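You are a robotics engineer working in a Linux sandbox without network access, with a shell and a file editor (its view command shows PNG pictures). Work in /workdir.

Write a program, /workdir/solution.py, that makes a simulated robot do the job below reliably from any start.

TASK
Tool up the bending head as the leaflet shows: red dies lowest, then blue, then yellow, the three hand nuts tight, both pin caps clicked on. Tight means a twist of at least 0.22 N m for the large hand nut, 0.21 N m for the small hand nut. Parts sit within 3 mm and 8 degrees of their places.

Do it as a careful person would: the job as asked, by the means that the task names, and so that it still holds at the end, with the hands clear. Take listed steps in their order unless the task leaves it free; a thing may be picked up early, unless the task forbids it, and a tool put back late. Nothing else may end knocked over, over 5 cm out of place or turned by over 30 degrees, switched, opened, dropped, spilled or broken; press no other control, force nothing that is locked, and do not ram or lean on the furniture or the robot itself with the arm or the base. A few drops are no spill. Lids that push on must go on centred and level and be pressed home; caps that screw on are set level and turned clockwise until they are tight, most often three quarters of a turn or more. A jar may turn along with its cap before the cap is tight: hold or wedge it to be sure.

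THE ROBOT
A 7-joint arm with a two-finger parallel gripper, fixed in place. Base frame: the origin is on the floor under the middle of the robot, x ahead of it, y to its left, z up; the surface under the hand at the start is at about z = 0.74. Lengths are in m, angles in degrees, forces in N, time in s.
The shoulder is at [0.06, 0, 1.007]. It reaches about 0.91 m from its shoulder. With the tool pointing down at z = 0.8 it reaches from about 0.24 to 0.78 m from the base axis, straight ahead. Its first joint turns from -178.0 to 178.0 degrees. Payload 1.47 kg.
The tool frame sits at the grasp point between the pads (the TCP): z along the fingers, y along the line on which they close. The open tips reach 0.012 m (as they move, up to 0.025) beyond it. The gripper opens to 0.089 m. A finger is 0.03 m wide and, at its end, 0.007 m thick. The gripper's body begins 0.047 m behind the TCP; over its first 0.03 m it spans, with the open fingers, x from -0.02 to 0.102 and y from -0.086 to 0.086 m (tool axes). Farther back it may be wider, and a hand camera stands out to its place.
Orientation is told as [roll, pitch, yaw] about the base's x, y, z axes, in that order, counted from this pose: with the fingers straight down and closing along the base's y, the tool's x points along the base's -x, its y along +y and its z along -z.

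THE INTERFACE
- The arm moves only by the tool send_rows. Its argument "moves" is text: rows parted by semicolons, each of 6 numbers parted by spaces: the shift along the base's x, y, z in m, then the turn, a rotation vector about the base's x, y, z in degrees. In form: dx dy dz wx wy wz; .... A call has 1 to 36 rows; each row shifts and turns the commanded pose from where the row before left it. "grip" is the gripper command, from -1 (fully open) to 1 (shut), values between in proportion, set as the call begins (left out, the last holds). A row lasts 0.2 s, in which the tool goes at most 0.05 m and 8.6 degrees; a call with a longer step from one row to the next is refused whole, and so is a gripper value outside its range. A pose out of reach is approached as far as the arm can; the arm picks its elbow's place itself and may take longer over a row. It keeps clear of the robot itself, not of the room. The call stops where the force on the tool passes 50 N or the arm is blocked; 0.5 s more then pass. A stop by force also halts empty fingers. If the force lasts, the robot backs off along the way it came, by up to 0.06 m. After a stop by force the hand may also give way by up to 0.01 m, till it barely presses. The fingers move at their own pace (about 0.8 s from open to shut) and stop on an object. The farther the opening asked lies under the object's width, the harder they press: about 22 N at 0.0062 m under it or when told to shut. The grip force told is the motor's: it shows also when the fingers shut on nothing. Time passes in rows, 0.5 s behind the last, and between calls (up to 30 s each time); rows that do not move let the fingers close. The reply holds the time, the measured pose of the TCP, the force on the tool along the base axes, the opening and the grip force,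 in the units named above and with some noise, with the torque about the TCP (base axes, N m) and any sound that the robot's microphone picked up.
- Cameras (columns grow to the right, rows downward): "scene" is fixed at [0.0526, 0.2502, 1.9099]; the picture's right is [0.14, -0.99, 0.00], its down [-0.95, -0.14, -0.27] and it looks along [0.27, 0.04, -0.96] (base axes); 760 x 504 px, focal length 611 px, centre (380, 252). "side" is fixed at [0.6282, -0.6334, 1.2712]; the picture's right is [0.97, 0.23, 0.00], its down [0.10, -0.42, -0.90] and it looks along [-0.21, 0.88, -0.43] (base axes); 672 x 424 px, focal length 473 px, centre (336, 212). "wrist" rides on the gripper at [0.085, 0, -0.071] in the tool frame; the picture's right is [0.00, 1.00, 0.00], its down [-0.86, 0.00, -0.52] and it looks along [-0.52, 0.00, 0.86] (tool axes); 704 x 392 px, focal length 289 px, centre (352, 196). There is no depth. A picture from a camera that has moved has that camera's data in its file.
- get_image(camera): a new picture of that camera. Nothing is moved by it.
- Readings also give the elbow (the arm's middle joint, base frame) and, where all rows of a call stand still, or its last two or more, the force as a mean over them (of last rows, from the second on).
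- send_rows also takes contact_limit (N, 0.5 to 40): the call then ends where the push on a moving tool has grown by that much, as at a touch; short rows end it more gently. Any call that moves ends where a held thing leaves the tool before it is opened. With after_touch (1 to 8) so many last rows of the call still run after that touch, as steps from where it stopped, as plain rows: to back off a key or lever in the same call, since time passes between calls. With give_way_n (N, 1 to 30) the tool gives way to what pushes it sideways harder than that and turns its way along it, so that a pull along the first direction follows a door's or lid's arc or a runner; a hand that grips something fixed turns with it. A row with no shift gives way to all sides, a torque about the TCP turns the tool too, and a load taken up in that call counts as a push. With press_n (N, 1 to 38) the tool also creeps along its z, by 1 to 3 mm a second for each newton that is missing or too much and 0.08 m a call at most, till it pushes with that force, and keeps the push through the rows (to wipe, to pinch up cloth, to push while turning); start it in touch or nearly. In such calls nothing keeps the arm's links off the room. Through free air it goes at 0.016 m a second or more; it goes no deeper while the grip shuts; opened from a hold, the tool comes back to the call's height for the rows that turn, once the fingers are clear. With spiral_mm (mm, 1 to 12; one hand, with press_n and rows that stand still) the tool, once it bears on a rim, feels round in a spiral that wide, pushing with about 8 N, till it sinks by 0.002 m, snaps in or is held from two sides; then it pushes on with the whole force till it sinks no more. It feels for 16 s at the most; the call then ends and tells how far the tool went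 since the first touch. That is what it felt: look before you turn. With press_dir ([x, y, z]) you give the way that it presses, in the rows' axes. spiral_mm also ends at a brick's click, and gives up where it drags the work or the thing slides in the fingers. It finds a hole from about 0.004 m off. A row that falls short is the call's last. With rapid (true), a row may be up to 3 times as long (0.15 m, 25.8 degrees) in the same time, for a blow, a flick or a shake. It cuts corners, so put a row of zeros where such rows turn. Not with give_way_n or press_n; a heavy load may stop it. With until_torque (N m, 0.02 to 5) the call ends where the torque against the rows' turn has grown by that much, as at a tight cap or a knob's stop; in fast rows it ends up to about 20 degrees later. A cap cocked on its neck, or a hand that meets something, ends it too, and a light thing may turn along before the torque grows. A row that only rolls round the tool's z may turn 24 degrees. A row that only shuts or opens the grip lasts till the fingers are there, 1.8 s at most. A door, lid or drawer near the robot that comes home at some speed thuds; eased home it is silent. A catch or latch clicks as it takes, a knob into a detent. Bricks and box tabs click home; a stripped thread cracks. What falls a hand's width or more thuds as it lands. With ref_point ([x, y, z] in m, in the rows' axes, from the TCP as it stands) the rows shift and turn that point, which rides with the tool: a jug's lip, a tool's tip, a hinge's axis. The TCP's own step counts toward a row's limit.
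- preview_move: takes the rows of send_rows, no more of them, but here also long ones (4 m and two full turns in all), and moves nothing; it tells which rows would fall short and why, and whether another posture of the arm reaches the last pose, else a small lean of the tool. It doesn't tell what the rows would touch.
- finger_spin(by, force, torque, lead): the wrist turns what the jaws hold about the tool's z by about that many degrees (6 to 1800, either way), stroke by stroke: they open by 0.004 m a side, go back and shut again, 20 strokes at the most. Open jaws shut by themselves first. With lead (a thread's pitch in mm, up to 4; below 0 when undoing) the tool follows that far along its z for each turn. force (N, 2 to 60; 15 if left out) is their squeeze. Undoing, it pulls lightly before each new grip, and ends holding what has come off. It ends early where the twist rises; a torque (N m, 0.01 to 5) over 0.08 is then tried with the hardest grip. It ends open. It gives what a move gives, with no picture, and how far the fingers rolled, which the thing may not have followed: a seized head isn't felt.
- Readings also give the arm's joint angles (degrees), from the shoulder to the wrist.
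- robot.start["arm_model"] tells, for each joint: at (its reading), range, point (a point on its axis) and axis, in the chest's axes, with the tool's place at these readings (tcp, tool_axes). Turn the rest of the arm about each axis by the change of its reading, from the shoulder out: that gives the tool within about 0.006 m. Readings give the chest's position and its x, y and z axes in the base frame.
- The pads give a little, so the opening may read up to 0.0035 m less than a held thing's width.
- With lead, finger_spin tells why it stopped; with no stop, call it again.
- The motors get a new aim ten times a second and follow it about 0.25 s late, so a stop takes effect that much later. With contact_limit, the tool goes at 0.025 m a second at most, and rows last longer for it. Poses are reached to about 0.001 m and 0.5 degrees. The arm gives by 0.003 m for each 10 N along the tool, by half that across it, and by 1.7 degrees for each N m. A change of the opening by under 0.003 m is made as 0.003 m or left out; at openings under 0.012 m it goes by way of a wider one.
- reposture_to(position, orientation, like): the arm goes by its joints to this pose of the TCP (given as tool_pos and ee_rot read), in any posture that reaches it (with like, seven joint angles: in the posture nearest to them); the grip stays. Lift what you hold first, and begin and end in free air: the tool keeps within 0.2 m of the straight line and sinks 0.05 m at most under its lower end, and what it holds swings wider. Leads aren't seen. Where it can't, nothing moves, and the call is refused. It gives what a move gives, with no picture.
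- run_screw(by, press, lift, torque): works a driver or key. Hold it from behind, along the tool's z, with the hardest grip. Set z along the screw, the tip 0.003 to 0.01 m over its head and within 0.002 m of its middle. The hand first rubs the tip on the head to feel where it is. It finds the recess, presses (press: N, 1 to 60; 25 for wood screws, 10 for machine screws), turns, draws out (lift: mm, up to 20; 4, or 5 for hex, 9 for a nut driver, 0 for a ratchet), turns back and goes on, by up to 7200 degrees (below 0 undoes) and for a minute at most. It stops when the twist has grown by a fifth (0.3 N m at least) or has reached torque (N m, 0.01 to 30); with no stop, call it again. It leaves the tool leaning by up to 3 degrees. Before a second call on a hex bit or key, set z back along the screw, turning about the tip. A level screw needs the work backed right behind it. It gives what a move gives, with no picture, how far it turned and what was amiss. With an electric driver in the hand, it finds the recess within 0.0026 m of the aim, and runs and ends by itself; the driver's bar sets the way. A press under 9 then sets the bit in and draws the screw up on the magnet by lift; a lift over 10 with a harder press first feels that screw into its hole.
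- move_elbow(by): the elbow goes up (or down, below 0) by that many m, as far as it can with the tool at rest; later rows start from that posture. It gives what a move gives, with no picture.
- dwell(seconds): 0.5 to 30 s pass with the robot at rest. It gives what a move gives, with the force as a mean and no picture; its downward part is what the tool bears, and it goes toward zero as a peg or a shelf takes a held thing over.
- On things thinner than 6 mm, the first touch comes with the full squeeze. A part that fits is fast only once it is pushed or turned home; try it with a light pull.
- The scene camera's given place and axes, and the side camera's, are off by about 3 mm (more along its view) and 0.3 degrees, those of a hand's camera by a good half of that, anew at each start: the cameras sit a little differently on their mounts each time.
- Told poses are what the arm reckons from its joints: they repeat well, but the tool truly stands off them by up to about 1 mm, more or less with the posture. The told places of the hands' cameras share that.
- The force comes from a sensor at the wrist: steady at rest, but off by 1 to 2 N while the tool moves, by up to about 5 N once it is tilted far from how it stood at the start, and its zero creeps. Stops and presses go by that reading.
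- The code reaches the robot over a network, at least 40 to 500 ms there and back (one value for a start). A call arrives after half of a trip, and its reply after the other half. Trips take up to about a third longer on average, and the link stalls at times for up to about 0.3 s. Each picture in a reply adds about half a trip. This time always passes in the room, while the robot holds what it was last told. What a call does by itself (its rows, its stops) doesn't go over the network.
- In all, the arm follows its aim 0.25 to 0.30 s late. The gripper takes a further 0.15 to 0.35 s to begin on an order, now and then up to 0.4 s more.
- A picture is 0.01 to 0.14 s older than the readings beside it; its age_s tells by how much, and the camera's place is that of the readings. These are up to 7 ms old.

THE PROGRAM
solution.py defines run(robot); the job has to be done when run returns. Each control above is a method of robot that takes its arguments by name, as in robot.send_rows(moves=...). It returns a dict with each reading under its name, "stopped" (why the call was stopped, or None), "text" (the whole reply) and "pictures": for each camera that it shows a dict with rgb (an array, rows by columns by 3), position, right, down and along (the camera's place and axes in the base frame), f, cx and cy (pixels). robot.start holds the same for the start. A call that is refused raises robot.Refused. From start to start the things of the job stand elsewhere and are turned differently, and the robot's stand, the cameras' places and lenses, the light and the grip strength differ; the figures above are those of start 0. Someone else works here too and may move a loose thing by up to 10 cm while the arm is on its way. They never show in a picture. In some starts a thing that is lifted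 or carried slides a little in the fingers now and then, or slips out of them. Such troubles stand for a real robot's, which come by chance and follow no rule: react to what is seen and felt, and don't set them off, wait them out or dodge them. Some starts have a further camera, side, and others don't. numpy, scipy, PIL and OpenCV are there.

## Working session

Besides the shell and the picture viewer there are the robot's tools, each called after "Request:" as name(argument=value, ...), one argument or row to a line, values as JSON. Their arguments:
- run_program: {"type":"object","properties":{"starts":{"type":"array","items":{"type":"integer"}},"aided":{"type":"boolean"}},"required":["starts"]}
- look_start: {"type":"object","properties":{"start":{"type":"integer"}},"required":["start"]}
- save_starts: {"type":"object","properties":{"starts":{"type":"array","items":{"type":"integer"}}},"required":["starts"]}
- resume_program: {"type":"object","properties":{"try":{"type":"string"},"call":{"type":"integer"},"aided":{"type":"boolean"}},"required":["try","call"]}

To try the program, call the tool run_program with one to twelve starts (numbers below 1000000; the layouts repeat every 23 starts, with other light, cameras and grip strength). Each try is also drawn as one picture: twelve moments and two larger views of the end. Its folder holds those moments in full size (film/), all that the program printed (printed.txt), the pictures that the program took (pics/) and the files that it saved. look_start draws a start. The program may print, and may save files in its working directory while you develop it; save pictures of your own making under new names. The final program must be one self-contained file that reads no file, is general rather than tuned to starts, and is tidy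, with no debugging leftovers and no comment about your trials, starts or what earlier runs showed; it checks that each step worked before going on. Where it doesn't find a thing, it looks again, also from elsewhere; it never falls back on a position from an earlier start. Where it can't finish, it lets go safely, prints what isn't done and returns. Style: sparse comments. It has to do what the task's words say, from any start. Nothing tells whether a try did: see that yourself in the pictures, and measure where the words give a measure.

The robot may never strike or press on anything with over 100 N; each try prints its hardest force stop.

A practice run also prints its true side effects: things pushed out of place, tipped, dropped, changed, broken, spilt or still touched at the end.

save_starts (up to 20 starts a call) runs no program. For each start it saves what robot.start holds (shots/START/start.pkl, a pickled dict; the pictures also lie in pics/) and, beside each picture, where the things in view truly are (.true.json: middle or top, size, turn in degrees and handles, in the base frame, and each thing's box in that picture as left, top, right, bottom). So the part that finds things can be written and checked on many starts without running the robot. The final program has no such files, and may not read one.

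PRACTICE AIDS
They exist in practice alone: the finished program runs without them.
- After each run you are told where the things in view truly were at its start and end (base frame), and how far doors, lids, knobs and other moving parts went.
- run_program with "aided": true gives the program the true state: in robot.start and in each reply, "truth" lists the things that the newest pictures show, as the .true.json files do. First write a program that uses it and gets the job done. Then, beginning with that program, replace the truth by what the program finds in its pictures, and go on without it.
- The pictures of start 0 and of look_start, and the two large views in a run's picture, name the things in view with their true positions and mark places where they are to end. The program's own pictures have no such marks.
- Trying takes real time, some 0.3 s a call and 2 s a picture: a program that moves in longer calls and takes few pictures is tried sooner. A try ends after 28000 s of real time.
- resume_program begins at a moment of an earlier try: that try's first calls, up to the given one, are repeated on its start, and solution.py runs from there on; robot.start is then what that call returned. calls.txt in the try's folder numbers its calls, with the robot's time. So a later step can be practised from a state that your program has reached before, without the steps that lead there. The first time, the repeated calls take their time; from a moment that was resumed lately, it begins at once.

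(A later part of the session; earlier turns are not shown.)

```bash
cd /workdir && cat src/b_arm.py src/e_parts.py
```

```text
# ---------------------------------------------------------------- the arm

FULL_OPENING = 88.7
SHOULDER = np.array([60.0, 0.0, 1007.0])
LENS = shift(85, 0, -71) @ turn(y=-31.1) @ turn(z=90)


def tip_depth(opening):
    """How far the finger tips reach beyond the TCP."""
    return float(np.interp(opening, [0, 22, 33, 44, 56, 67, 78, 89], [24.5, 24.8, 24.4, 23.5, 21.8, 19.4, 16.2, 12.2]))


def finger_boxes(opening, bulge=15.0):
    """Corners of the boxes that make up both fingers and their links, in the tool frame."""
    tip, face, knuckle = tip_depth(opening), opening / 2, 57 + 0.36 * opening
    slices = [(tip, face, face + 7), (tip - 7, face, face + 7), (tip - 7.5, face, face + bulge),
              (tip - 41, face, face + 16), (-38 - 0.28 * opening, face - 8, knuckle)]
    return [np.array([(x, side * y, z) for x in (-16, 16) for z, *span in pair for y in span])
            for side in (-1, 1) for pair in zip(slices, slices[1:])]


def skin(corners, pitch):
    """Points on the faces of a box."""
    c = np.array(corners, float).reshape(2, 2, 2, 3)
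    steps = [np.linspace(0, 1, int(np.linalg.norm(np.diff(c, axis=k), axis=3).max() / pitch) + 2) for k in range(3)]
    grid = np.stack(np.meshgrid(*steps), -1).reshape(-1, 3)
    grid = grid[(grid % 1 == 0).any(1)]
    return np.einsum("ni,nj,nk,ijkd->nd", *(np.c_[1 - g, g] for g in grid.T), c)


@functools.cache
def hand_points(opening):
    """Points all over the fingers, the palm, the camera and the housing."""
    boxes = (((-25.5, 30), (-50, 50), (-46.5, -60)), ((30, 48), (-23, 23), (-52, -80)),
             ((48, 105), (-21, 21), (-64, -105)), ((-56, -20), (-31, 31), (-80, -120)))
    rings = (-66, 25.5, 55), (-80, 26, 56), (-92, 32, 56), (-108, 38, 55), (-125, 42, 50), (-150, 46, 46), (-190, 50, 50)
    ring = np.sign(arc(0, 0, 1, 40)) * np.abs(arc(0, 0, 1, 40)) ** 0.6
    return np.vstack([*(skin(box, 6) for box in finger_boxes(opening)),
                      *(skin(list(itertools.product(*box)), 8) for box in boxes),
                      *(raised(ring * (x, y), z) for z, x, y in rings)])


class Kinematics:
    def __init__(self, start):
        model, chest = start["arm_model"], np.array(start["chest position"])
        self.zero, self.limits = np.array(model["at"]), np.array(model["range"])
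        self.points, self.axes = (np.array(model["point"]) + chest) * 1000, unit(np.array(model["axis"]))
        self.tool = shift(*(np.array(model["tcp"]) + chest) * 1000)
        self.tool[:3, :3] = Rotation.from_matrix(np.array(model["tool_axes"]).T).as_matrix()

    def forward(self, joints):
        R, t, axes, points = np.eye(3), np.zeros(3), [], []
        for axis, point, angle in zip(self.axes, self.points, np.radians(joints - self.zero)):
            axes.append(R @ axis)
            points.append(R @ point + t)
            R = R @ cv2.Rodrigues(axis * angle)[0]
            t = points[-1] - R @ point
        T = shift(*t)
        T[:3, :3] = R
        return T @ self.tool, np.array(axes), np.array(points)

    def solve(self, T, roll_limit=150):
        """Joint angles with the elbow upright, or None if the pose is not comfortably in reach."""
        wrist = T[:3, 3] - 200 * T[:3, 2] - SHOULDER
        if np.linalg.norm(wrist) > 750:
            return None
        joints = np.array([bearing(wrist), 20, 0, 80, 0, 60, wrap(bearing(wrist) - heading_of(T))])
        for _ in range(25):
            at, axes, points = self.forward(joints)
            error = between(at, T) * (1, 1, 1, 5, 5, 5)
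            if np.abs(error).max() < 0.3:
                joints[6] = wrap(joints[6])
                return joints if joints[3] > 36 and abs(joints[6]) <= roll_limit else None
            J = np.vstack([np.radians(np.cross(axes, at[:3, 3] - points)).T, 5 * axes.T])
            J[:, 2] = 0
            step = J.T @ np.linalg.solve(J @ J.T + 0.01 * np.eye(6), error)
            joints = joints + step * min(1, 20 / np.abs(step).max())
            joints[:6] = np.clip(joints[:6], self.limits[:6, 0] + 4, self.limits[:6, 1] - 4)
        return None

    def forearm(self, joints):
        """Points along the middle of the forearm and the wrist."""
        elbow, _, wrist, flange = self.forward(joints)[2][3:]
        return np.vstack([np.linspace(elbow, wrist, 8), (wrist + flange) / 2])


def heading_of(T):
    return bearing(T[:2, 1]) + 90


def to_polar(T):
    """Bearing, radius and height about the shoulder; the wrist's roll and the lean as seen from there."""
    side = bearing(T[:2, 3] - SHOULDER[:2])
    R = turn(z=-side) @ T
    axis = np.cross((0, 0, -1), R[:3, 2])
    lean = unit(axis) * np.degrees(np.arctan2(np.linalg.norm(axis), -R[2, 2]))
    return np.r_[side, np.linalg.norm(T[:2, 3] - SHOULDER[:2]), T[2, 3], yaw_of(turn(*-lean) @ R), lean[:2]]


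def from_polar(p):
    return flat(*SHOULDER[:2], p[2], p[0]) @ shift(p[1]) @ turn(*p[4:]) @ down(p[3])


def spaced(poses, pace):
    """The path through the poses in steps that fit into a row."""
    path = []
    for a, b in zip(poses, poses[1:]):
        step = between(a, b)
        n = int(np.ceil(max(np.linalg.norm(step[:3]) / pace, np.linalg.norm(step[3:]) / 8)))
        path += [nudge(a, step * k / n) for k in range(1, n + 1)]
    return path


class Arm:
    """Keeps track of the commanded pose, which the rows count from, beside the measured one."""

    def __init__(self, robot):
        self.robot, self.kinematics = robot, Kinematics(robot.start)
        self.clicks, self.lost = 0, False
        self.read(robot.start)
        self.aim = self.pose

    def read(self, reply):
        self.reply = reply
        self.pose = shift(*np.array(reply["tool_pos"]) * 1000)
        self.pose[:3, :3] = (Rotation.from_euler("xyz", reply["ee_rot"], degrees=True).as_matrix()
                             @ np.diag([-1.0, 1, -1]))
        self.opening = reply["gripper_width"] * 1000
        self.force, self.twist = np.array(reply["ft_force"]), reply["torque"][2]
        self.clicks += any(sound in str(reply.get("heard")) for sound in ("snap", "click"))
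        self.joints = np.array(reply["joint angles"])
        self.lost |= "left the tool" in str(reply["stopped"])
        return not reply["stopped"]

    def rows(self, steps, **options):
        text = ";".join(" ".join("%.6f" % v for v in np.r_[s[:3] / 1000, s[3:]]) for s in np.array(steps, float))
        return self.read(self.robot.send_rows(moves=text, **options))

    def follow(self, poses, **options):
        """One row to each pose; False if the call was stopped."""
        for i in range(0, len(poses), 36):
            path = [self.aim] + list(poses[i:i + 36])
            done = self.rows([between(a, b) for a, b in zip(path, path[1:])], **options)
            if not done or np.linalg.norm(between(self.pose, path[-1])) > 12:
                self.aim = self.stopped_on(path) if "contact_limit" in options else self.pose
                return False
            self.aim = path[-1]
        return True

    def stopped_on(self, path):
        """After a touch the commanded pose lies on the path, as far along as the tool got."""
        nearest = []
        for a, b in zip(path, path[1:]):
            step = between(a, b)
            share = (self.pose - a)[:3, 3] @ step[:3] / (step[:3] @ step[:3] + 1e-9)
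            nearest.append(nudge(a, step * np.clip(share, 0, 1)))
        return min(nearest, key=lambda T: np.linalg.norm(between(T, self.pose)))

    def settle(self):
        """At rest in free air the commanded pose can't be far from the measured one."""
        slack = np.array([0.5, 0.5, 0.7, 0.15, 0.15, 0.15])
        self.aim = nudge(self.pose, np.clip(between(self.pose, self.aim), -slack, slack))

    def line(self, T, pace=30.0, **options):
        return self.follow(spaced([self.aim, T], pace), **options)

    def feel(self, T, limit, pace=5.0):
        """Go toward T gently; False if something was touched on the way."""
        return self.line(T, pace, contact_limit=limit)

    def rest(self):
        self.rows(np.zeros((3, 6)))

    def jump(self, T, joints):
        angles = Rotation.from_matrix(T[:3, :3] @ np.diag([-1.0, 1, -1])).as_euler("xyz", degrees=True)
        done = self.read(self.robot.reposture_to(position=(T[:3, 3] / 1000).tolist(), orientation=angles.tolist(),
                                                 like=joints.tolist()))
        self.aim = T if done else self.pose
        return done

    def grip(self, opening):
        self.rows([np.zeros(6)], grip=float(np.clip(1 - 2 * opening / FULL_OPENING, -1, 1)))
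        self.lost = False

    def spin(self, angle, lead, torque):
        """Run a nut down by strokes of the wrist; False once it resists."""
        done = self.read(self.robot.finger_spin(by=angle, force=15, torque=torque, lead=lead))
        self.aim = self.pose
        return done


# ---------------------------------------------------------------- grips and seats

Grip = collections.namedtuple("Grip", "pose width cost skew plain")
Step = collections.namedtuple("Step", "kind seat rim top catch", defaults=[0.0])
TIGHT = {"small hand nut": 0.21, "large hand nut": 0.22}
THREAD_TURNS = 6
MAX_LEAN = 66
ALIKE_UPSIDE_DOWN = "pin cap", *TIGHT


def plain_grips(kind):
    """Grips from straight above with which an upright part can be fitted."""
    top = THICKNESS.get(kind.split()[0]) or SHAPES[kind].hull[:, 2].max()
    x, y, width, depth = {"bend die": (-4, 8, 72, 17), "clamp die": (18.5, 0, 42, 15), "wiper die": (0, -5, 32, 15),
                          "pressure die": (0, 5, 32, 14), "tie bar": (26, 0, 28, 11), "drive pin": (0, 0, 18, 17),
                          "pin cap": (0, 0, 18, 12), "small hand nut": (0, 0, 26, 11),
                          "large hand nut": (0, 0, 37, 11)}[family(kind)]
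    return [Grip(shift(x, y, top - depth + tip_depth(width)) @ down(heading), width, 0, 0, True) for heading in (0, 180)]


def family(kind):
    return kind.split(" ", 1)[1] if kind.endswith("die") else kind


def pinches(kind):
    """Blocks of the part whose opposite faces can be gripped: axis, extents along x, y and z, and a handicap."""
    z = 0, THICKNESS.get(kind.split()[0], 16)

    def along(y, *spans):
        return [(axis, span, y, z, 12 * (k > 0)) for k, span in enumerate(spans) for axis in (1, 2)]

    def nut(flats, lobes):
        return [(1, (-6, 6), (-flats, flats), (14.6, 26.5), 0), (0, (-lobes, lobes), (-3, 3), (14.6, 26.5), 10)]

    return {"bend die": [(1, (-8, 0), (-28, 44), z, 0), (0, (-28, 8), (31, 61), z, 60), (2, (-22, 16), (-12, 28), z, 0)],
            "clamp die": [(1, (0, 26), (-21, 21), z, 0), (0, (-16, 30), (-12, 12), z, 5), (2, (0, 24), (-20, 20), z, 0)],
            "wiper die": [*along((-21, 11), (-18, 16)), (0, (-50, 21), (-21, -9), z, 90)],
            "pressure die": along((-11, 21), (-18, 18), (-45, -15), (15, 45)),
            "tie bar": along((-14, 14), (-18, 18), (-42, -12), (12, 42)),
            "drive pin": [(1, (-2, 2), (-9, 9), (86.5, 107), 0)],
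            "pin cap": [(1, (-2, 2), (-9, 9), (0, 18), 0)],
            "small hand nut": nut(13, 14), "large hand nut": nut(18.5, 20)}[family(kind)]


def pads_on(block, axis, R, floors):
    """The tool, turned by R, where its pads cover the most of the block with the tips clear of the floors.

    Returns its pose, the share of the faces covered and the width between the pads.
    """
    middle, half = block.mean(1), np.ptp(block, axis=1) / 2
    spans = [(-1, 1) if k == axis else np.linspace(-0.9, 0.9, 7) for k in range(3)]
    faces = np.moveaxis(np.stack(np.meshgrid(*spans, indexing="ij"), -1), axis, 0).reshape(2, -1, 3) * half @ R
    tips = np.mgrid[-14:15:2, 0:1, -16:19].reshape(3, -1).T
    x, _, z = np.moveaxis(faces - tips[:, None, None], -1, 0)
    covered = (np.abs(x) < 14.5) & (z < -0.5) & (z > -34)
    cover = covered.mean(2).min(1)
    for floor in floors:
        cover *= apply(floor, middle + tips @ R.T)[:, 2] - np.abs(floor[2, :3] @ R) @ (16, half[axis] + 14, 0) > 2
    best = np.argmax(cover - np.abs(tips) @ (0.012, 0, 0.002))
    across = faces[covered[best], 1] if cover[best] else np.zeros(1)
    T = shift(*middle)
    T[:3, :3] = R
    T = T @ shift(*tips[best]) @ shift(0, (across.min() + across.max()) / 2, -tip_depth(np.ptp(across)))
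    return T, cover[best], np.ptp(across)


@functools.cache
def grips(kind, start, end):
    """Grips that serve to take the part from one of its rests and to put it down in another, or just over it."""
    shape, found = SHAPES[kind], plain_grips(kind) if start == end == 0 else []
    downs = -np.array([shape.rests[rest][2, :3] for rest in (start, end)])
    rolls = (0, 9, -9, 18, -18, 26, -26) if start == end == 0 else (0,)
    for (axis, *block, handicap), pitch, roll in itertools.product(pinches(kind), range(-60, 61, 10), rolls):
        y = np.eye(3)[axis]
        z, last = apply(turn(*y * pitch), downs[0]), np.eye(4)
        if np.abs(downs @ y).max() > 0.01 or downs[1] @ z < np.cos(np.radians(MAX_LEAN)):
            continue
        for ledge, drop in ((0, 0), (8.5, 0)) if start == end else itertools.product((0, 6), (0, 4, 8)):
            floors = shift(z=-ledge) @ shape.rests[start], shift(z=drop) @ shape.rests[end]
            T, cover, width = pads_on(np.array(block, float), axis, np.c_[np.cross(y, z), y, z] @ turn(roll)[:3, :3], floors)
            if cover < 0.28 or (T == last).all():
                continue
            cost, last = 10 + handicap + 40 * (1 - cover) + 2 * (drop + abs(roll)) + 0.6 * abs(pitch) * (start == end), T
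            skews = (0, 15, -15, 30, -30, 45, -45) if width < 35 < shape.radius and start == end and not roll else (0,)
            for pose in (T, T @ turn(z=180)):
                hand = apply(pose, hand_points(round(width + 4)))
                if shape.distance(hand).min() > 0 and min(apply(floor, hand)[:, 2].min() for floor in floors) > 1:
                    found += [Grip(pose, width, cost + 1.5 * abs(skew), skew, False) for skew in skews]
    return found


@functools.cache
def turns_left(kind):
    """For each rest of the part, how often it has to be turned over and put down before it can be fitted."""
    rests = range(len(SHAPES[kind].rests))
    turns = [0 if rest == 0 or kind == "drive pin" else np.inf for rest in rests]
    for _, start, end in itertools.product(rests, repeat=3):
        if turns[end] + 1 < turns[start] and grips(kind, start, end):
            turns[start] = turns[end] + 1
    return turns


def readings(thing):
    """The poses that look the same as the thing's, each with the rest that it comes nearest to."""
    shape, pose, found = thing.shape, thing.pose, []
    if shape.folds == 360 and np.hypot(*pose[2, :2]) > 0.05:
        pose = pose @ turn(z=bearing(-pose[2, :2]))
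    folds = min(shape.folds, 12)
    for k in range(folds):
        T = pose @ turn(z=360 * k / folds)
        found += [(T[2, :3] @ rest[2, :3], T, index) for index, rest in enumerate(shape.rests)]
    best = max(match for match, *_ in found)
    return [(T, index) for match, T, index in found if match > best - 0.08]


def leaflet_steps():
    """The parts in order with their seats on the head.

    A part meets its guide at rim and is free above top; a snap or a thread catches it that far over its seat.
    """
    def stack(die, place, rim, top):
        floors = PLATE + np.cumsum([0, *THICKNESS.values()])
        return [Step(f"{colour} {die} die", shift(*place, z), rim, top) for colour, z in zip(THICKNESS, floors)]

    return [*stack("bend", SPINDLE, 131.5, 145),
            Step("drive pin", shift(*DRIVE_HOLE, STACK - 86.5), STACK, STACK),
            *stack("clamp", SLOT, 120.5, 121),
            *stack("wiper", SQUARE_POST, 117, 128),
            *stack("pressure", np.mean(PINS, 0), 132.5, 134),
            *[Step("pin cap", shift(*pin, STACK), 132.5, 134, 2.5) for pin in PINS],
            Step("small hand nut", shift(*SQUARE_POST, STACK), 127.5, 128, 8),
            Step("tie bar", flat(*np.array(TIE_POST) / 2, STACK, bearing(TIE_POST)), 131.5, 145),
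            *[Step("large hand nut", shift(*post, BAR_TOP), 144.5, 145, 9.5) for post in (SPINDLE, TIE_POST)]]


def gap(points, things):
    """How near the points come to any of the things."""
    least = 100.0
    for thing in things:
        near = points[np.hypot(*(points[:, :2] - thing.middle[:2]).T) < thing.shape.radius + 65]
        if len(near):
            least = min(least, thing.distance(near).min())
    return least


def overlap(a, b):
    def inside(one, other):
        height = one.middle[2] if one.tipped else one.pose[2, 3] + 6
        return one.distance(np.r_[other.middle[:2], height][None])[0] < min(other.shape.radius, 12) - 3

    return inside(a, b) or inside(b, a)
```

```bash
cd /workdir && cat src/c_vision.py src/d_search.py
```

```text
# ---------------------------------------------------------------- pictures

class View:
    """A picture with its camera's pose (x right, y down, z along)."""

    def __init__(self, picture, opening=None):
        self.rgb, self.f = picture["rgb"], picture["f"]
        self.centre = np.array([picture["cx"], picture["cy"]]) - 0.5
        self.pose = shift(*np.array(picture["position"]) * 1000)
        self.pose[:3, :3] = Rotation.from_matrix(np.c_[picture["right"], picture["down"], picture["along"]]).as_matrix()
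        self.image = cv2.GaussianBlur(self.rgb.astype(np.float32), (0, 0), 0.6)
        self.blocked = np.ones(self.rgb.shape[:2], np.uint8)
        self.blocked[3:-3, 3:-3] = 0
        if opening is not None:
            for box in finger_boxes(opening, 7):
                hull = cv2.convexHull(self.pixels(apply(inv(LENS), box)).round().astype(np.int32))
                cv2.fillConvexPoly(self.blocked, hull, 1)
            self.blocked = cv2.dilate(self.blocked, np.ones((7, 7), np.uint8))

    def pixels(self, seen):
        return seen[..., :2] / np.maximum(seen[..., 2:], 1) * self.f + self.centre

    def project(self, points):
        return self.pixels(apply(inv(self.pose), points))

    def on_plane(self, pixels, z):
        rays = (pixels - self.centre) / self.f @ self.pose[:3, :2].T + self.pose[:3, 2]
        return self.pose[:3, 3] + rays * (z - self.pose[2, 3]) / np.minimum(rays[..., 2:], -1e-3)

    def open_at(self, pixels):
        u, v = np.clip(pixels.round(), 0, np.array(self.blocked.shape[::-1]) - 1).astype(int).T
        return self.blocked[v, u] == 0

    def samples(self, shape, T, screens=()):
        """The shape's visible edge samples: points in its own frame, pixels, directions in the picture."""
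        eye = apply(inv(T), self.pose[:3, 3])
        across = unit(raised((shape.points - eye)[:, 1::-1] * (-1, 1), 0))
        points = shape.points + across * shape.radii[:, None]
        pixels = self.project(apply(T, points))
        along = unit(self.project(apply(T, points + 0.1 * shape.tangents)) - pixels)
        seen = shape.usual & self.open_at(pixels) & ~shape.hides(points, eye)
        for screen in screens:
            seen &= ~screen.hides(apply(T, points), self.pose[:3, 3])
        return points[seen], pixels[seen], along[seen]

    def edges(self, pixels, along, reach):
        """For each sample the likeliest edge across it: place, normal and strength."""
        normal = along[:, ::-1] * (-1, 1)
        steps = np.arange(-reach - 1, reach + 1.01, 0.5)
        grid = pixels[:, None] + steps[:, None] * normal[:, None]
        profile = sum(cv2.remap(self.image, (grid + k * along[:, None]).astype(np.float32), None, cv2.INTER_CUBIC,
                                borderMode=cv2.BORDER_REPLICATE) for k in (-1, 0, 1)) / 3
        slope = np.linalg.norm(profile[:, 2:] - profile[:, :-2], axis=2)
        inner, steps = slope[:, 1:-1], steps[2:-2]
        merit = inner * ((inner >= slope[:, 2:]) & (inner >= slope[:, :-2])) * np.exp(-(steps / reach) ** 2)
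        row, best = np.arange(len(pixels)), merit.argmax(1)
        a, b, c = (slope[row, best + k] for k in range(3))
        offset = steps[best] + np.clip(0.25 * (a - c) / np.minimum(a - 2 * b + c, -1e-6), -0.5, 0.5)
        return pixels + offset[:, None] * normal, normal, np.where(merit.max(1) > 0, b, 0)


def align(shape, T, views, freedom, reaches=(4, 3, 2, 1.5, 1.5), screens=(), lens_freedom=None):
    """Fit the shape's pose to the edges in the views; freedom is the prior spread along the outer axes.

    Returns the pose, the share of samples that lie on an edge, and the step found for the camera's mount.
    """
    spread = np.maximum(np.r_[freedom, np.zeros(6) if lens_freedom is None else lens_freedom], 1e-9)
    free, x, share = np.flatnonzero(spread > 1e-6), np.zeros(12), 0.0
    for reach in reaches:
        found = []
        for view in views:
            mounted = view.pose
            view.pose = mounted @ nudge(np.eye(4), x[6:])
            points, pixels, along = view.samples(shape, nudge(T, x), screens)
            view.pose = mounted
            if len(points):
                found.append((view, points, *view.edges(pixels, along, reach)))
        if sum(len(f[1]) for f in found) < 12:
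            return T, 0.0, np.zeros(6)
        strength = np.concatenate([f[4] for f in found])

        def misfit(x):
            pose, lens = nudge(T, x), nudge(np.eye(4), x[6:])
            return np.concatenate([((view.pixels(apply(inv(view.pose @ lens) @ pose, points)) - at) * normal).sum(1)
                                   for view, points, at, normal, _ in found])

        for _ in range(3):
            r = misfit(x)
            J = np.array([(misfit(x + 0.01 * np.eye(12)[k]) - r) / 0.01 for k in free]).T
            weight = np.clip((strength - 4) / 16, 0, 1) ** 2 / (1 + (r / max(0.3, reach / 4)) ** 2)
            prior = 1 / spread[free] ** 2
            x[free] -= np.linalg.solve(J.T * weight @ J + np.diag(prior), J.T * weight @ r + prior * x[free])
        share = float(np.mean((np.abs(misfit(x)) < 0.8) & (strength > 5)))
    return nudge(T, x), share, x[6:]


# ---------------------------------------------------------------- finding things

def ramp(value, low, high):
    return np.clip((value - low) / (high - low), 0, 1)


class Thing:
    def __init__(self, kind, pose, score=1.0, tipped=False):
        self.kind, self.shape, self.pose, self.score, self.tipped = kind, SHAPES[kind], pose, score, tipped

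    @property
    def hull(self):
        return apply(self.pose, self.shape.hull)

    @property
    def middle(self):
        return apply(self.pose, self.shape.middle)

    def distance(self, points):
        return self.shape.distance(apply(inv(self.pose), points))

    def hides(self, points, eye):
        back = inv(self.pose)
        return self.shape.hides(apply(back, points), apply(back, eye))


class Plan:
    """A picture redrawn as if seen straight from above, with maps of its colours and edge directions."""

    PITCH = 1.5
    HUES = {"red": (0, 9, 0.3), "orange": (18, 7, 0.4), "brass": (46, 18, 0.2), "yellow": (54, 11, 0.25),
            "green": (133, 17, 0.3), "blue": (221, 14, 0.25)}

    def __init__(self, view, centre, reach):
        self.view, self.eye, self.z = view, view.pose[:3, 3], centre[2]
        self.corner = np.array(centre[:2]) - reach
        steps = np.arange(0, 2 * reach, self.PITCH)
        grid = np.stack(np.broadcast_arrays(self.corner[0] + steps, self.corner[1] + steps[:, None], self.z), -1)
        pixels = view.project(grid).astype(np.float32)
        blur = 0.4 * self.PITCH * view.f / (self.eye[2] - self.z)
        image = cv2.remap(cv2.GaussianBlur(view.rgb.astype(np.float32), (0, 0), max(blur, 0.3)), pixels, None,
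                          cv2.INTER_LINEAR)
        self.open = cv2.remap(view.blocked, pixels, None, cv2.INTER_NEAREST, borderValue=1) == 0
        self.open[[0, -1]] = self.open[:, [0, -1]] = False
        self.colours = self.classify(image)
        slope = cv2.Sobel(image, -1, 1, 0, scale=1 / 8) + 1j * cv2.Sobel(image, -1, 0, 1, scale=1 / 8)
        field = (slope ** 2).sum(2) / ((np.abs(slope) ** 2).sum(2) + 60)
        self.field = cv2.GaussianBlur(field.real, (0, 0), 0.9) + 1j * cv2.GaussianBlur(field.imag, (0, 0), 0.9)

    def classify(self, image):
        hue, saturation, value = cv2.split(cv2.cvtColor(image, cv2.COLOR_RGB2HSV))
        maps = {name: ramp(np.abs(wrap(hue - middle)), span + 5, span) * ramp(saturation, least - 0.05, least + 0.08)
                * ramp(value, 40, 70) for name, (middle, span, least) in self.HUES.items()}
        grey = self.open & (saturation < 0.3) & (value > 50) & (value < 190)
        if not grey.any():
            grey = ~grey
        tint = cv2.GaussianBlur((image @ np.float32([-0.5, 1, -0.5])) / (value + 10), (0, 0), 1.2)
        table = (grey & (tint > np.percentile(tint[grey], 85) - 0.045)).astype(np.float32)
        level = ((cv2.blur(value * table, (55, 55)) + 0.02 * np.median(value[table > 0]))
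                 / (cv2.blur(table, (55, 55)) + 0.02))
        maps["table"] = table * ramp(value / level, 0.6, 0.75)
        maps["dark"] = ramp(value / level, 0.95, 0.85) * ramp(saturation, 0.45, 0.35) * (1 - 0.5 * maps["table"])
        maps["paper"] = ramp(value / level, 1.15, 1.3) * ramp(saturation, 0.35, 0.25)
        return maps

    def cells(self, origins, points):
        scale = (self.eye[2] - self.z) / np.maximum(self.eye[2] - points[:, 2], 1)
        at = (origins[:, None] + points[:, :2] - self.eye[:2]) * scale[:, None] + self.eye[:2] - self.corner
        u, v = np.clip(at / self.PITCH + 0.5, 0, len(self.open) - 1).astype(int).transpose(2, 0, 1)
        return v, u

    def shows(self, thing, screens):
        """Whether all of the thing would be in plain sight."""
        corners = apply(thing.pose, thing.shape.points[thing.shape.top_samples])
        hidden = [screen.hides(corners, self.eye).any() for screen in screens if screen is not thing]
        return self.open[self.cells(np.zeros((1, 2)), corners)].all() and not any(hidden)

    def colour_match(self, shape, origins, T):
        match = np.ones(len(origins))
        for colour, points, share in shape.probes:
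            cells = self.cells(origins, apply(T, points))
            seen, shown = self.open[cells], self.colours[colour][cells]
            found = ((shown if share > 0 else 1 - shown) * seen).sum(1) / np.maximum(seen.sum(1), len(points) / 2)
            match *= np.minimum(found / abs(share), 1)
        return match

    def edge_match(self, shape, origins, T):
        top = shape.top_samples
        cells = self.cells(origins, apply(T, shape.points[top]))
        along = shape.tangents[top] @ T[:2, :3].T @ (1, 1j)
        seen = self.open[cells]
        return -((self.field[cells] * along.conj() ** 2).real * seen).sum(1) / np.maximum(seen.sum(1), 0.7 * len(top))

    def guesses(self, shape, z, count):
        """The likeliest upright poses of the shape on a surface at height z."""
        colour, (key, *_), _ = shape.probes[0]
        stride = 4 if shape.radius > 150 else 2 if shape.radius > 25 else 1
        v, u = np.nonzero((self.colours[colour] * self.open)[::stride, ::stride] > 0.45)
        spots = self.corner + np.c_[u, v] * stride * self.PITCH
        spots = self.eye[:2] + (spots - self.eye[:2]) * (self.eye[2] - z - key[2]) / (self.eye[2] - self.z)
        found = [np.zeros((0, 4))]
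        for yaw in np.arange(0, 360 / shape.folds, np.clip(300 / shape.radius, 2, 8)):
            T = flat(0, 0, z, yaw)
            origins = spots - apply(T, key)[:2]
            match = self.colour_match(shape, origins, T)
            origins, match = origins[match > 0.55], match[match > 0.55]
            found.append(np.c_[origins, np.full(len(match), yaw), match * self.edge_match(shape, origins, T)])
        found, poses = np.vstack(found), []
        while len(found) and len(poses) < count:
            x, y, yaw, score = found[found[:, 3].argmax()]
            if score < 0.08:
                break
            poses.append(flat(x, y, z, yaw))
            found = found[(np.hypot(found[:, 0] - x, found[:, 1] - y) > 0.4 * shape.radius)
                          | (np.abs(wrap(found[:, 2] - yaw, 360 / shape.folds)) > 40)]
        return poses

    def find(self, kind, z, count=2, screens=()):
        """Sightings of this kind of thing, the best first."""
        shape, things = SHAPES[kind], []
        for T in self.guesses(shape, z, count):
            marks = apply(T, shape.probes[0][1])
            if any(screen.hides(marks, self.eye).mean() > 0.5 for screen in screens):
                continue
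            wide = np.clip(3.5 * self.view.f / np.linalg.norm(T[:3, 3] - self.eye), 2, 8)
            T, share, _ = align(shape, T, [self.view], (4, 4, 0, 0, 0, 5 * (shape.folds < 360)),
                                (wide, (wide + 2) / 2, 2, 1.5), screens)
            place, turned = T[None, :2, 3], flat(0, 0, z, yaw_of(T))
            edges = ramp(self.edge_match(shape, place, turned)[0], 0, 0.45)
            things.append(Thing(kind, T, share * edges * self.colour_match(shape, place, turned)[0]))
        return sorted(things, key=lambda thing: -thing.score)

    def outline_match(self, shape, T, shifts, screens):
        """For each shift of the pose, how many of the shape's edge samples lie along edges, less those that don't."""
        points, pixels, along = self.view.samples(shape, T, screens)
        along = unit(self.view.on_plane(pixels + along, self.z) - self.view.on_plane(pixels, self.z))[:, :2] @ (1, 1j)
        field = self.field[self.cells(shifts, apply(T, points))]
        return (-(field * along.conj() ** 2).real - 0.2).sum(1)

    def oddments(self, things):
        """Middles and half sizes of the patches on the bench that none of the things accounts for."""
        bench = cv2.morphologyEx((self.colours["table"] * self.open > 0.5).astype(np.uint8), cv2.MORPH_OPEN, np.ones((9, 9)))
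        if not bench.any():
            return []
        odd, known = np.zeros_like(bench), np.zeros_like(bench)
        cv2.fillConvexPoly(odd, cv2.convexHull(cv2.findNonZero(bench)), 1)
        for thing in things:
            for corners in thing.shape.corners:
                v, u = self.cells(np.zeros((1, 2)), apply(thing.pose, corners))
                cv2.fillConvexPoly(known, cv2.convexHull(np.c_[u[0], v[0]].astype(np.int32)), 1)
        odd &= self.open & (self.colours["table"] < 0.5) & (cv2.dilate(known, np.ones((7, 7))) == 0)
        _, _, boxes, middles = cv2.connectedComponentsWithStats(cv2.morphologyEx(odd, cv2.MORPH_OPEN, np.ones((4, 4))))
        return [(np.r_[self.corner + middle * self.PITCH, self.z], box[2:4].max() * self.PITCH / 2)
                for box, middle in zip(boxes[1:], middles[1:]) if box[4] * self.PITCH ** 2 > 130]


def lying_poses(shape, place):
    """Every way for the shape to lie on a surface at this place."""
    step = np.clip(300 / shape.radius, 5, 12)
    return [flat(*place, yaw) @ rest for rest, face in zip(shape.rests, shape.faces)
            for yaw in np.arange(0, 360 / shape.folds if abs(face[2]) == 1 else 360, step)]


def leaning_poses(shape, place, heights):
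    """Poses of the shape turned every way, with its middle at these heights over the place."""
    faces = {tuple(unit(np.array(face, float)).round(3)) for face in itertools.product((-2, -1, 0, 1, 2), repeat=3)
             if any(face) and (shape.folds < 6 or face[1] == 0 and face[0] >= 0)}
    return [flat(*place[:2], place[2] + height, yaw) @ facing(face) @ shift(*-shape.middle)
            for face in faces for yaw in range(0, 360, 15) for height in heights]


def best_fit(kind, plans, poses, span, screens, count=12):
    """The thing of this kind that explains the most edges, from among these poses shifted by up to span."""
    shape, views, steps = SHAPES[kind].whole, [plan.view for plan in plans], np.arange(-span, span + 1, 3.0)
    shifts = np.array(list(itertools.product(steps, steps)))
    rough = []
    for T in poses:
        match = sum(plan.outline_match(shape, T, shifts, screens) for plan in plans)
        rough.append((match.max(), shift(*shifts[match.argmax()]) @ T))
    starts = []
    for _, T in sorted(rough, key=lambda item: -item[0]):
        if len(starts) < count and all(np.linalg.norm(between(T, other)[3:]) > 25 for other in starts):
            starts.append(T)

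    def refined(T, freedom, reaches):
        T, share, _ = align(shape, T, views, freedom, reaches, screens)
        return (share - 0.45) * sum(len(view.samples(shape, T, screens)[0]) for view in views), T, share

    fits = sorted((refined(T, (3, 3, 0.3, 0.3, 0.3, 4), (5, 3, 2, 1.5)) for T in starts), key=lambda fit: -fit[0])
    if len(views) > 1:
        fits += [refined(T, (4, 4, 4, 8, 8, 6), (7, 5, 4, 3, 2, 1.5, 1.5)) for _, T, _ in fits[:count // 2]]
    _, T, share = max(fits, key=lambda fit: fit[0])
    return Thing(kind, T, share)
```

```bash
cd /workdir && cat src/f_bench.py src/g_handling.py
```

```text
# ---------------------------------------------------------------- looking and moving

LIFT = 44.0
STATIONS = (-380, 100), (-380, -130), (0, -190), (380, -130), (380, 100), (0, 130)


def stand_of(pin):
    return Thing("stand", shift(z=-5) @ pin.pose)


class Setback(Exception):
    """Something went wrong that a fresh try at the step may put right."""


class Failure(Exception):
    """The job cannot go on."""


class Bench:
    """What is known of the bench, and moves that keep clear of it."""

    def __init__(self, robot):
        self.robot, self.arm = robot, Arm(robot)
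        self.solve = self.arm.kinematics.solve
        self.lens, self.table = np.eye(4), 740.0
        self.head = None
        self.fixed, self.fitted, self.loose = [], [], []
        self.column = Thing("column", shift(*SHOULDER[:2], 700))
        self.wanted = {step.kind for step in leaflet_steps()}
        self.held = None
        self.ground = np.zeros((0, 2))
        self.last_place, self.strays = {}, set()

    def view(self, camera="wrist"):
        picture = self.robot.get_image(camera=camera)["pictures"][camera]
        if camera != "wrist":
            return View(picture)
        view = View(picture, self.arm.opening)
        view.pose = view.pose @ self.lens
        return view

    def obstacles(self, but=None):
        loose = [thing for thing in self.loose if thing is not but]
        stands = [stand_of(thing) for thing in self.loose if thing.kind == "drive pin" and not thing.tipped]
        return [self.column, *self.fixed, *self.fitted, *loose, *stands]

    def tall_things(self):
        return [thing for thing in self.obstacles()[1:] if thing.hull[:, 2].max() > self.table + 32]

    def clearance(self, T, opening, things):
        hand = apply(T, hand_points(round(opening)))
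        return min(gap(hand, things), hand[:, 2].min() - self.table + 1.5)

    def posture(self, T):
        """The joint angles for this pose, if it is in reach with the forearm clear of tall things."""
        joints = self.solve(T)
        if joints is not None and gap(self.arm.kinematics.forearm(joints), self.tall_things()) > 56:
            return joints
        return None

    def headroom(self, T, things):
        """How far to raise this pose so that the hand and its load pass over everything."""
        points = apply(T, hand_points(round(self.arm.opening)))
        if self.held:
            points = np.vstack([points, apply(T @ self.held.pose, self.held.shape.hull)])
        lift = max(0.0, self.table + (LIFT if self.held else 60) - points[:, 2].min())
        while lift < 330 and gap(points + (0, 0, lift), things) < 14:
            lift += 10
        return lift

    def within_reach(self, polar):
        for _ in range(20):
            if self.solve(from_polar(polar), 180) is not None:
                break
            polar = polar + np.eye(6)[1] * 6 * np.sign(480 - polar[1])
        return from_polar(polar)

    def travel(self, goal):
        """Swing round the shoulder to the goal, as high as the things on the way call for."""
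        arm = self.arm
        a, b = to_polar(arm.aim), to_polar(goal)
        b[0] = a[0] + wrap(b[0] - a[0])
        a[3] = wrap(a[3] + arm.joints[6]) - arm.joints[6]
        n = int(max(np.abs(b - a) / (3, 30, 60, 7, 7, 7))) + 1
        way, tall = np.linspace(a, b, n + 1), self.tall_things()
        if self.held:
            way[1:-1, 2] = min(a[2], b[2])
        needs = way[:, 2] + [self.headroom(from_polar(p), tall) for p in way]
        apart = np.maximum(np.abs(np.arange(n + 1)[:, None] - np.arange(n + 1)) - 1, 0)
        needs = np.max(needs - (35 if self.held else 20) * apart, 1)
        way[:, 2] = np.minimum(np.maximum.accumulate(needs), np.maximum.accumulate(needs[::-1])[::-1])
        path = spaced([arm.aim, *map(self.within_reach, way), goal], 26 if self.held else 36)
        if not arm.follow(path + [goal] * 2):
            raise Setback("the move was stopped: " + str(arm.reply["stopped"]))
        arm.settle()

    def lookout(self, target, distance, heading, pitch):
        """The tool pose whose camera looks at the target."""
        T = down(heading, pitch)
        return shift(*(target - apply(T @ LENS, (0, -0.08 * distance, distance)))) @ T

    def look_from(self, T, room):
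        """A view from this pose, if the hand has that much room there."""
        if self.posture(T) is None or self.clearance(T, self.arm.opening, self.obstacles()) < room:
            return None
        self.travel(T)
        return self.view()

    def look_over(self, target, distance):
        """A view of the target from above, or from as near to above as the arm gets."""
        side = bearing(target[:2] - SHOULDER[:2])
        views = (self.look_from(self.lookout(target, distance + farther, side, pitch), 30)
                 for farther, pitch in itertools.product((0, 60, 120), (31, 20, 42, 8, 54, -5, 66)))
        return next(filter(None, views), None)

    def find_head(self):
        arm = self.arm
        side = to_polar(arm.aim)[0]
        for swing in (0, 45, -45, 85, -85):
            T = from_polar(np.array([side + swing, 470, 1130, 0, 0, -25]))
            if not arm.jump(T, self.solve(T)):
                raise Failure("the arm was stopped on its way to look")
            views = [self.view(camera) for camera in ("scene", "wrist")]
            plans = [Plan(view, view.on_plane(view.centre, self.table + 25), 750) for view in views]
            heads = [head for plan in plans for head in plan.find("head", self.table)]
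            self.head = max(heads, key=lambda head: head.score, default=None)
            if self.head and self.head.score > 0.45:
                self.fixed = [self.head]
                self.find_leaflet(plans)
                return
        raise Failure("the bending head was not found")

    def find_leaflet(self, plans):
        leaflets = [thing for thing in self.fixed if thing.kind == "leaflet"]
        leaflets += [thing for plan in plans for thing in plan.find("leaflet", self.table) if thing.score > 0.4]
        self.fixed = [self.head, *sorted(leaflets, key=lambda thing: -thing.score)[:1]]

    def calibrate(self):
        """Fit the head and the hand camera's mount together, from views all round."""
        head = self.head
        view = self.look_over(apply(head.pose, (0, 60, 0)), 400)
        if view:
            plan = Plan(view, apply(head.pose, (0, 100, 25)), 400)
            head.pose = max(plan.find("head", self.table) + [Thing("head", head.pose, 0.3)], key=lambda t: t.score).pose
            self.find_leaflet([plan])
        views = [self.look_from(self.lookout(apply(head.pose, (5, 0, 90)), 215, yaw_of(head.pose) + heading, pitch), 12)
                 for heading, pitch in ((90, 28), (140, -12), (185, 0), (150, 25), (90, 0), (35, 22), (-5, 0))]
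        views = list(filter(None, views))
        head.pose, share, step = align(head.shape, head.pose, views, (8, 8, 8, 0, 0, 2), (12, 8, 5, 3, 2, 1.5, 1.5),
                                       lens_freedom=(2, 2, 3, 0.3, 0.3, 0.3))
        if len(views) < 3 or share < 0.5:
            raise Failure("the bending head could not be measured")
        self.lens, self.table = nudge(np.eye(4), step), head.pose[2, 3]
        self.ground = apply(head.pose, head.shape.corners[0])[:, :2]

    def on_bench(self, place):
        x, y, _ = apply(inv(self.head.pose), place)
        return abs(x) < 700 and abs(y) < 420 and gap(place[None], [self.column]) > 50

    def plan(self, view, centre, reach):
        return Plan(view, np.r_[centre[:2], self.table + 25], reach)

    def take_in(self, plan):
        """Bring the list of loose things up to date from a view; returns those that it shows upright."""
        screens, seen = self.fixed + self.fitted, []
        for kind in sorted(self.wanted):
            floor, count = self.table + 5 * (kind == "drive pin"), 7 if SHAPES[kind].probes[0][0] == "dark" else 3
            seen += [thing for thing in plan.find(kind, floor, count, screens)
                     if thing.score > 0.5 and self.on_bench(thing.middle)]
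        unseen = [thing for thing in self.loose if thing.tipped or not plan.shows(thing, screens + self.loose)]
        self.loose = []
        for thing in sorted(seen + unseen, key=lambda t: 0.2 * (t in unseen) - t.score - 0.004 * t.shape.radius - t.tipped):
            others = [other for other in self.obstacles() if other.kind != "stand" or thing.kind != "drive pin"]
            if thing.tipped or not any(overlap(thing, other) for other in others if other not in self.fitted):
                self.loose.append(thing)
        return [thing for thing in self.loose if thing in seen]

    def sweep(self, first=None):
        """Plans of the whole bench, beginning over this place."""
        targets = [apply(self.head.pose, (*place, 0)) for place in STATIONS]
        if first is not None:
            targets = [np.r_[first[:2], self.table], *sorted(targets, key=lambda target: np.linalg.norm(target - first))]
        for target in targets:
            view = self.look_over(target, 340)
            if view:
                yield self.plan(view, target, 340)
        if first is not None:
            yield self.plan(self.view("scene"), self.head.middle, 700)

    def screens_near(self, place):
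        return [thing for thing in self.obstacles()[1:]
                if thing.kind != "stand" and gap(place[None], [thing]) < 100 and (thing.score > 0.75 or thing not in self.loose)]

    def suspects(self, kind, plan, seen):
        """Places in the plan where a thing of this kind may be lying any way up, the likeliest first."""
        unsure = [thing for thing in seen if thing.kind == kind or thing.score < 0.75]
        self.loose = [thing for thing in self.loose if thing.kind != kind or thing not in seen]
        found = []
        for place, size in plan.oddments([thing for thing in self.obstacles()[1:] if thing not in unsure]):
            if size < 2.5 * SHAPES[kind].radius + 50 and self.on_bench(place):
                poses = lying_poses(SHAPES[kind], np.r_[place[:2], self.table])
                found.append(best_fit(kind, [plan], poses, min(36, 12 + size / 2), self.screens_near(place), 4))
        near = self.last_place[kind]
        return [thing.middle for thing in sorted(found, key=lambda t: np.linalg.norm(t.middle - near) / 1000 - t.score)
                if thing.score > 0.42][:3]

    def examine(self, kind, place):
        """Look at a place from three sides; returns the thing of this kind that lies there any way up, if one does."""
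        side, shape = bearing(place[:2] - SHOULDER[:2]), SHAPES[kind]
        outlooks = (0, 0), (110, 0), (-110, 0), (60, 8), (-60, 8), (0, 54), (0, 31), (35, 42), (-35, 42), (0, 66)
        views = (self.look_from(self.lookout(place, distance, side + heading, pitch), 25)
                 for distance, (heading, pitch) in itertools.product((190, 250), outlooks))
        plans = [self.plan(view, place, 140) for view in itertools.islice(filter(None, views), 3)]
        if not plans:
            return None
        floor, screens = np.r_[place[:2], self.table], self.screens_near(place)
        thing = best_fit(kind, plans, lying_poses(shape, floor), 18, screens)
        if thing.score < 0.65:
            leaning = best_fit(kind, plans, leaning_poses(shape, floor, shape.middle[2] + np.array([4, 12, 20])), 15, screens)
            thing = max(thing, leaning, key=lambda fit: fit.score)
        if thing.score < 0.55:
            return None
        thing.tipped = tilt_of(thing.pose) > 6 or thing.pose[2, 3] > self.table + 4
        if not thing.tipped:
            thing.pose = flat(*thing.pose[:2, 3], self.table, yaw_of(thing.pose))
        self.loose = [other for other in self.loose if other.score > 0.75 or not overlap(thing, other)] + [thing]
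        return thing

    def locate(self, kind):
        """A loose thing of this kind. One that has been dropped is looked for in every position."""
        self.loose = [thing for thing in self.loose if not (thing.kind == kind and thing.tipped)]
        trusted = kind not in self.strays or kind not in ALIKE_UPSIDE_DOWN
        found = [thing for thing in self.loose if thing.kind == kind and trusted]
        plans = self.sweep(self.last_place.setdefault(kind, self.head.middle))
        while not found:
            plan = next(plans, None)
            if not plan:
                self.strays.add(kind)
                raise Setback(f"the {kind} was not found")
            seen = self.take_in(plan)
            found = [thing for thing in seen if thing.kind == kind and trusted]
            if not found and kind in self.strays:
                things = (self.examine(kind, place) for place in self.suspects(kind, plan, seen))
                found = list(itertools.islice(filter(None, things), 1))
        return max(found, key=lambda thing: thing.score)


# ---------------------------------------------------------------- taking and putting down

RELEASE = 6.0
STANDOFF = 70.0
Choice = collections.namedtuple("Choice", "grip part tool opening stops")


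class Handler(Bench):
    """Takes loose parts, moving them or turning them over until they can be held for fitting."""

    def __init__(self, robot):
        super().__init__(robot)
        self.width, self.tried = 0.0, []

    def fitting(self, step, hold, width):
        """For a part held so: its goal and how far above that the hand must let go, or None if it can't be done."""
        folds, options = min(SHAPES[step.kind].folds, 12), []
        for k in range(folds):
            goal = self.head.pose @ step.seat @ turn(z=360 * k / folds)
            end = goal @ inv(hold)
            options.append((abs(wrap(to_polar(end)[3])), goal, end))
        for _, goal, end in sorted(options, key=lambda option: option[0]):
            if self.posture(end) is None or self.posture(shift(z=step.top + 15 - step.seat[2, 3]) @ end) is None:
                continue
            for short in range(0, 46 if step.seat[2, 3] < 100 else 1, 2):
                if self.clearance(shift(z=short) @ end, width + RELEASE, [self.head, *self.fitted]) > 1:
                    return goal, short
        return None

    @staticmethod
    def grip_options(thing, most_stops):
        """Cost, grip, the part's pose once gripped, and the stops on the bench that remain before it can be fitted."""
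        options, turns = [], turns_left(thing.kind)
        for (pose, start), end in itertools.product(readings(thing), range(len(turns))):
            for grip in grips(thing.kind, start, end):
                stops = 0 if grip.plain or thing.kind == "drive pin" and end == 0 else 1 + turns[end]
                if stops <= most_stops:
                    pivot = shift(*apply(pose @ grip.pose, (0, 0, 15)))
                    options.append((150 * stops + grip.cost, grip, pivot @ turn(z=grip.skew) @ inv(pivot) @ pose, stops))
        return sorted(options, key=lambda option: option[0])

    def choose_grip(self, thing, step, most_stops=5):
        """The best grip that has room."""
        things, least, best = self.obstacles(but=thing), np.inf, None
        for cost, grip, part, stops in self.grip_options(thing, most_stops):
            if cost >= least:
                break
            T = part @ grip.pose
            joints = self.posture(T)
            if joints is None or self.posture(shift(z=LIFT) @ T) is None:
                continue
            cost += 0.03 * abs(joints[6]) + 0.02 * np.linalg.norm(between(self.arm.aim, T)[3:])
            cost += sum(40 for tried in self.tried if np.linalg.norm(between(tried, T)) < 12)
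            if cost >= least or grip.skew and gap(apply(part, thing.shape.hull), things) < 4:
                continue
            spares, around = ((25, 40, 54), things + [thing]) if grip.skew else ((12, 7), things)
            room, spare = max((min(3, *(self.clearance(T @ shift(z=-back), grip.width + spare, around)
                                        for back in (0, 20, 45))), spare) for spare in spares)
            if room < 0.3:
                continue
            cost += 4 * (3 - room) + 200 * (room < 1.5) + max(0, 12 - spare)
            if stops == 0 and step:
                fitting = self.fitting(step, inv(grip.pose), grip.width)
                if not fitting and (thing.kind == "drive pin" or most_stops == 0):
                    continue
                cost, stops = (cost + 0.3 * fitting[1], 0) if fitting else (cost + 150, 1)
            if cost < least:
                least, best = cost, Choice(grip, part, T, grip.width + spare, stops)
        return best

    def stand_off(self, choice):
        T = choice.tool @ shift(z=-STANDOFF)
        self.arm.grip(choice.opening)
        self.travel(T if self.solve(T) is not None else self.within_reach(to_polar(T)))

    def close_in(self, thing, step):
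        """Bring the hand before the thing, with a fresh look at it; returns the thing as seen there and a grip."""
        seen_from = None
        for _ in range(4):
            self.last_place[thing.kind] = thing.middle
            choice = self.choose_grip(thing, step)
            if seen_from is not None and (not choice or np.linalg.norm(between(seen_from, choice.tool)) < 25):
                return thing, choice
            if choice:
                self.stand_off(choice)
            if thing.tipped:
                return thing, choice
            view = self.view() if choice else self.look_over(thing.middle, 200)
            seen_from = choice.tool if choice else np.eye(4)
            self.loose.remove(thing)
            seen = self.take_in(self.plan(view, thing.middle, 200)) if view else []
            seen = [other for other in seen if other.kind == thing.kind]
            if not seen:
                raise Setback(f"the {thing.kind} is not where it was")
            thing = min(seen, key=lambda other: np.linalg.norm(other.middle - thing.middle) - 200 * other.score)
        raise Setback(f"the {thing.kind} keeps changing its place")

    def grasp(self, thing, choice):
        arm, before = self.arm, self.arm.aim
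        if abs(arm.opening - choice.opening) > 3:
            arm.grip(choice.opening)
        arrived = arm.line(choice.tool @ shift(z=-38)) and arm.feel(choice.tool, 6)
        if arrived:
            arm.grip(0)
        if not arrived or abs(arm.opening - choice.grip.width) > (2.5 if choice.grip.plain else 7):
            self.tried.append(choice.tool)
            self.strays.add(thing.kind)
            arm.grip(choice.opening)
            arm.follow(spaced([arm.aim, choice.tool @ shift(z=-38), before], 20))
            raise Setback(f"the {thing.kind} was not gripped")
        hold = inv(arm.pose) @ choice.part
        hold[1, 3] = inv(choice.grip.pose)[1, 3]
        self.held, self.width = Thing(thing.kind, hold, tipped=not choice.grip.plain), arm.opening

    def pick(self, thing, step):
        """Lift a loose thing; returns the grip taken, or None if none has room."""
        thing, choice = self.close_in(thing, step)
        if choice:
            self.grasp(thing, choice)
            self.loose.remove(thing)
            self.ground = np.vstack([self.ground, thing.middle[:2]])
            if thing.kind == "drive pin" and not thing.tipped:
                self.fixed.append(stand_of(thing))
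            self.arm.line(shift(z=LIFT) @ self.arm.aim, 8)
            self.check_hold()
        return choice

    def hold_is_lost(self):
        return self.arm.lost or self.arm.opening < self.width - 8

    def check_hold(self):
        if self.hold_is_lost():
            raise Setback(f"the {self.held.kind} slipped out of the hand")

    def measure_hold(self):
        """See how the part lies in the fingers, where it may have swung or slid; returns the change, None if unclear."""
        held, tool = self.held, self.arm.pose
        view, expected, found = self.view(), tool @ held.pose, []
        spin = 2 * (held.shape.folds < 360)
        pads = tool @ shift(z=tip_depth(self.width) - 10)
        for swing, slide in itertools.product(sorted(range(-88, 89, 8), key=abs), (0, 5, 10)):
            T = pads @ shift(z=slide) @ turn(y=swing) @ inv(pads) @ expected
            shape = held.shape.whole if held.tipped or abs(swing) > 24 else held.shape
            found.append((*align(shape, T, [view], (2, 2, 2, 3, 3, spin), (10, 6, 3, 2, 1.5, 1.5))[:2], shape))
            T, held.score, shape = max(found, key=lambda fit: fit[1])
            if held.score > 0.64 or held.score > 0.5 and abs(swing) > 24:
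                break
        if held.score < 0.5:
            return None
        if np.linalg.norm(between(expected, T)[3:5]) < 1.3:
            level = nudge(T, np.r_[0, 0, 0, between(T, expected)[3:5], 0])
            T = align(shape, level, [view], (1, 1, 1, 0, 0, spin), (2, 1.5, 1.5))[0]
        held.pose = inv(tool) @ T
        return between(expected, T)

    def free_places(self, near):
        """Places among those where things have lain, so surely on the bench, the nearest and roomiest first."""
        known = np.vstack([self.ground, *(thing.middle[:2] for thing in self.loose)])
        outline = cv2.convexHull(known.astype(np.float32))
        places, things = [], self.obstacles()
        for x, y in itertools.product(range(-480, 481, 24), range(-288, 241, 24)):
            place = apply(self.head.pose, (x, y, 0))
            radius = np.linalg.norm(place[:2] - SHOULDER[:2])
            if 330 < radius < 670 and cv2.pointPolygonTest(outline, tuple(place[:2]), True) > 25:
                room = min(gap(place[None] + (0, 0, 5), things), 100 if self.held.kind in self.strays else 65)
                places.append((np.linalg.norm(place - near) - 12 * room, place))
        return [place for _, place in sorted(places, key=lambda item: item[0])]

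    def placings(self):
        """Ways to put the held part down, the nearest to upright first: rest, the part lying there, and the tool."""
        held, turns, things = self.held, turns_left(self.held.kind), self.obstacles()
        places = self.free_places(self.arm.aim[:3, 3])[:50]
        for rest in sorted(range(held.kind == "drive pin", len(turns)), key=turns.__getitem__):
            tool = held.shape.rests[rest] @ inv(held.pose)
            drop = max(0, 1.5 - apply(tool, hand_points(round(self.width)))[:, 2].min())
            if 180 - tilt_of(tool) > MAX_LEAN + 6 or abs(tool[2, 1]) > 0.55 or drop > 12:
                continue
            for place, swing in itertools.product(places, (0, 30, -30, 60, -60, 90, -90, 135, -135)):
                spot = flat(*place, heading_of(self.arm.aim) - heading_of(tool) + swing)
                thing, T = Thing(held.kind, spot @ held.shape.rests[rest], tipped=rest > 0), spot @ shift(z=drop) @ tool
                if (gap(thing.hull, things) > 16 and self.solve(T, 125) is not None
                        and all(self.posture(shift(z=up) @ T) is not None for up in (0, LIFT))
                        and all(gap(apply(T @ shift(z=-back), hand_points(round(self.width + 12))), things) > 10
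                                for back in (0, 40))):
                    yield turns[rest], thing, T

    def set_down(self, step):
        """Put the held part down at a free place, if possible so that the next grip is a better one."""
        arm = self.arm
        self.measure_hold()
        useful = (placing for placing in self.placings() if not step or self.choose_grip(placing[1], step, placing[0]))
        placing = next(itertools.chain(useful, self.placings()), None)
        if not placing:
            raise Failure(f"there is no room to put down the {self.held.kind}")
        _, thing, T = placing
        self.travel(shift(z=LIFT) @ T)
        self.check_hold()
        arm.feel(shift(z=8) @ T, 4)
        arm.feel(shift(z=-1) @ T, 4, 2.5)
        self.let_go(10)
        arm.line(arm.aim @ shift(z=-45), 15)
        self.loose.append(thing)
        self.last_place[thing.kind] = thing.middle

    def let_go(self, spare=RELEASE):
        self.arm.grip(self.width + spare)
        self.held = None

    def take(self, step):
        """Take the step's part, first moving it or a neighbour if it can't be taken properly where it lies."""
        for _ in range(8):
            thing = self.locate(step.kind)
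            choice = self.pick(thing, step)
            if choice and choice.stops == 0:
                return
            if choice:
                self.set_down(step)
                continue
            others = [other for other in self.loose if other.kind not in (step.kind, "drive pin")]
            other = min(others, key=lambda t: np.linalg.norm(t.middle - thing.middle) - t.shape.radius, default=None)
            if not (other and np.linalg.norm(other.middle - thing.middle) < 130 and self.pick(other, None)):
                break
            self.set_down(None)
        raise Setback(f"the {step.kind} cannot be gripped")
```

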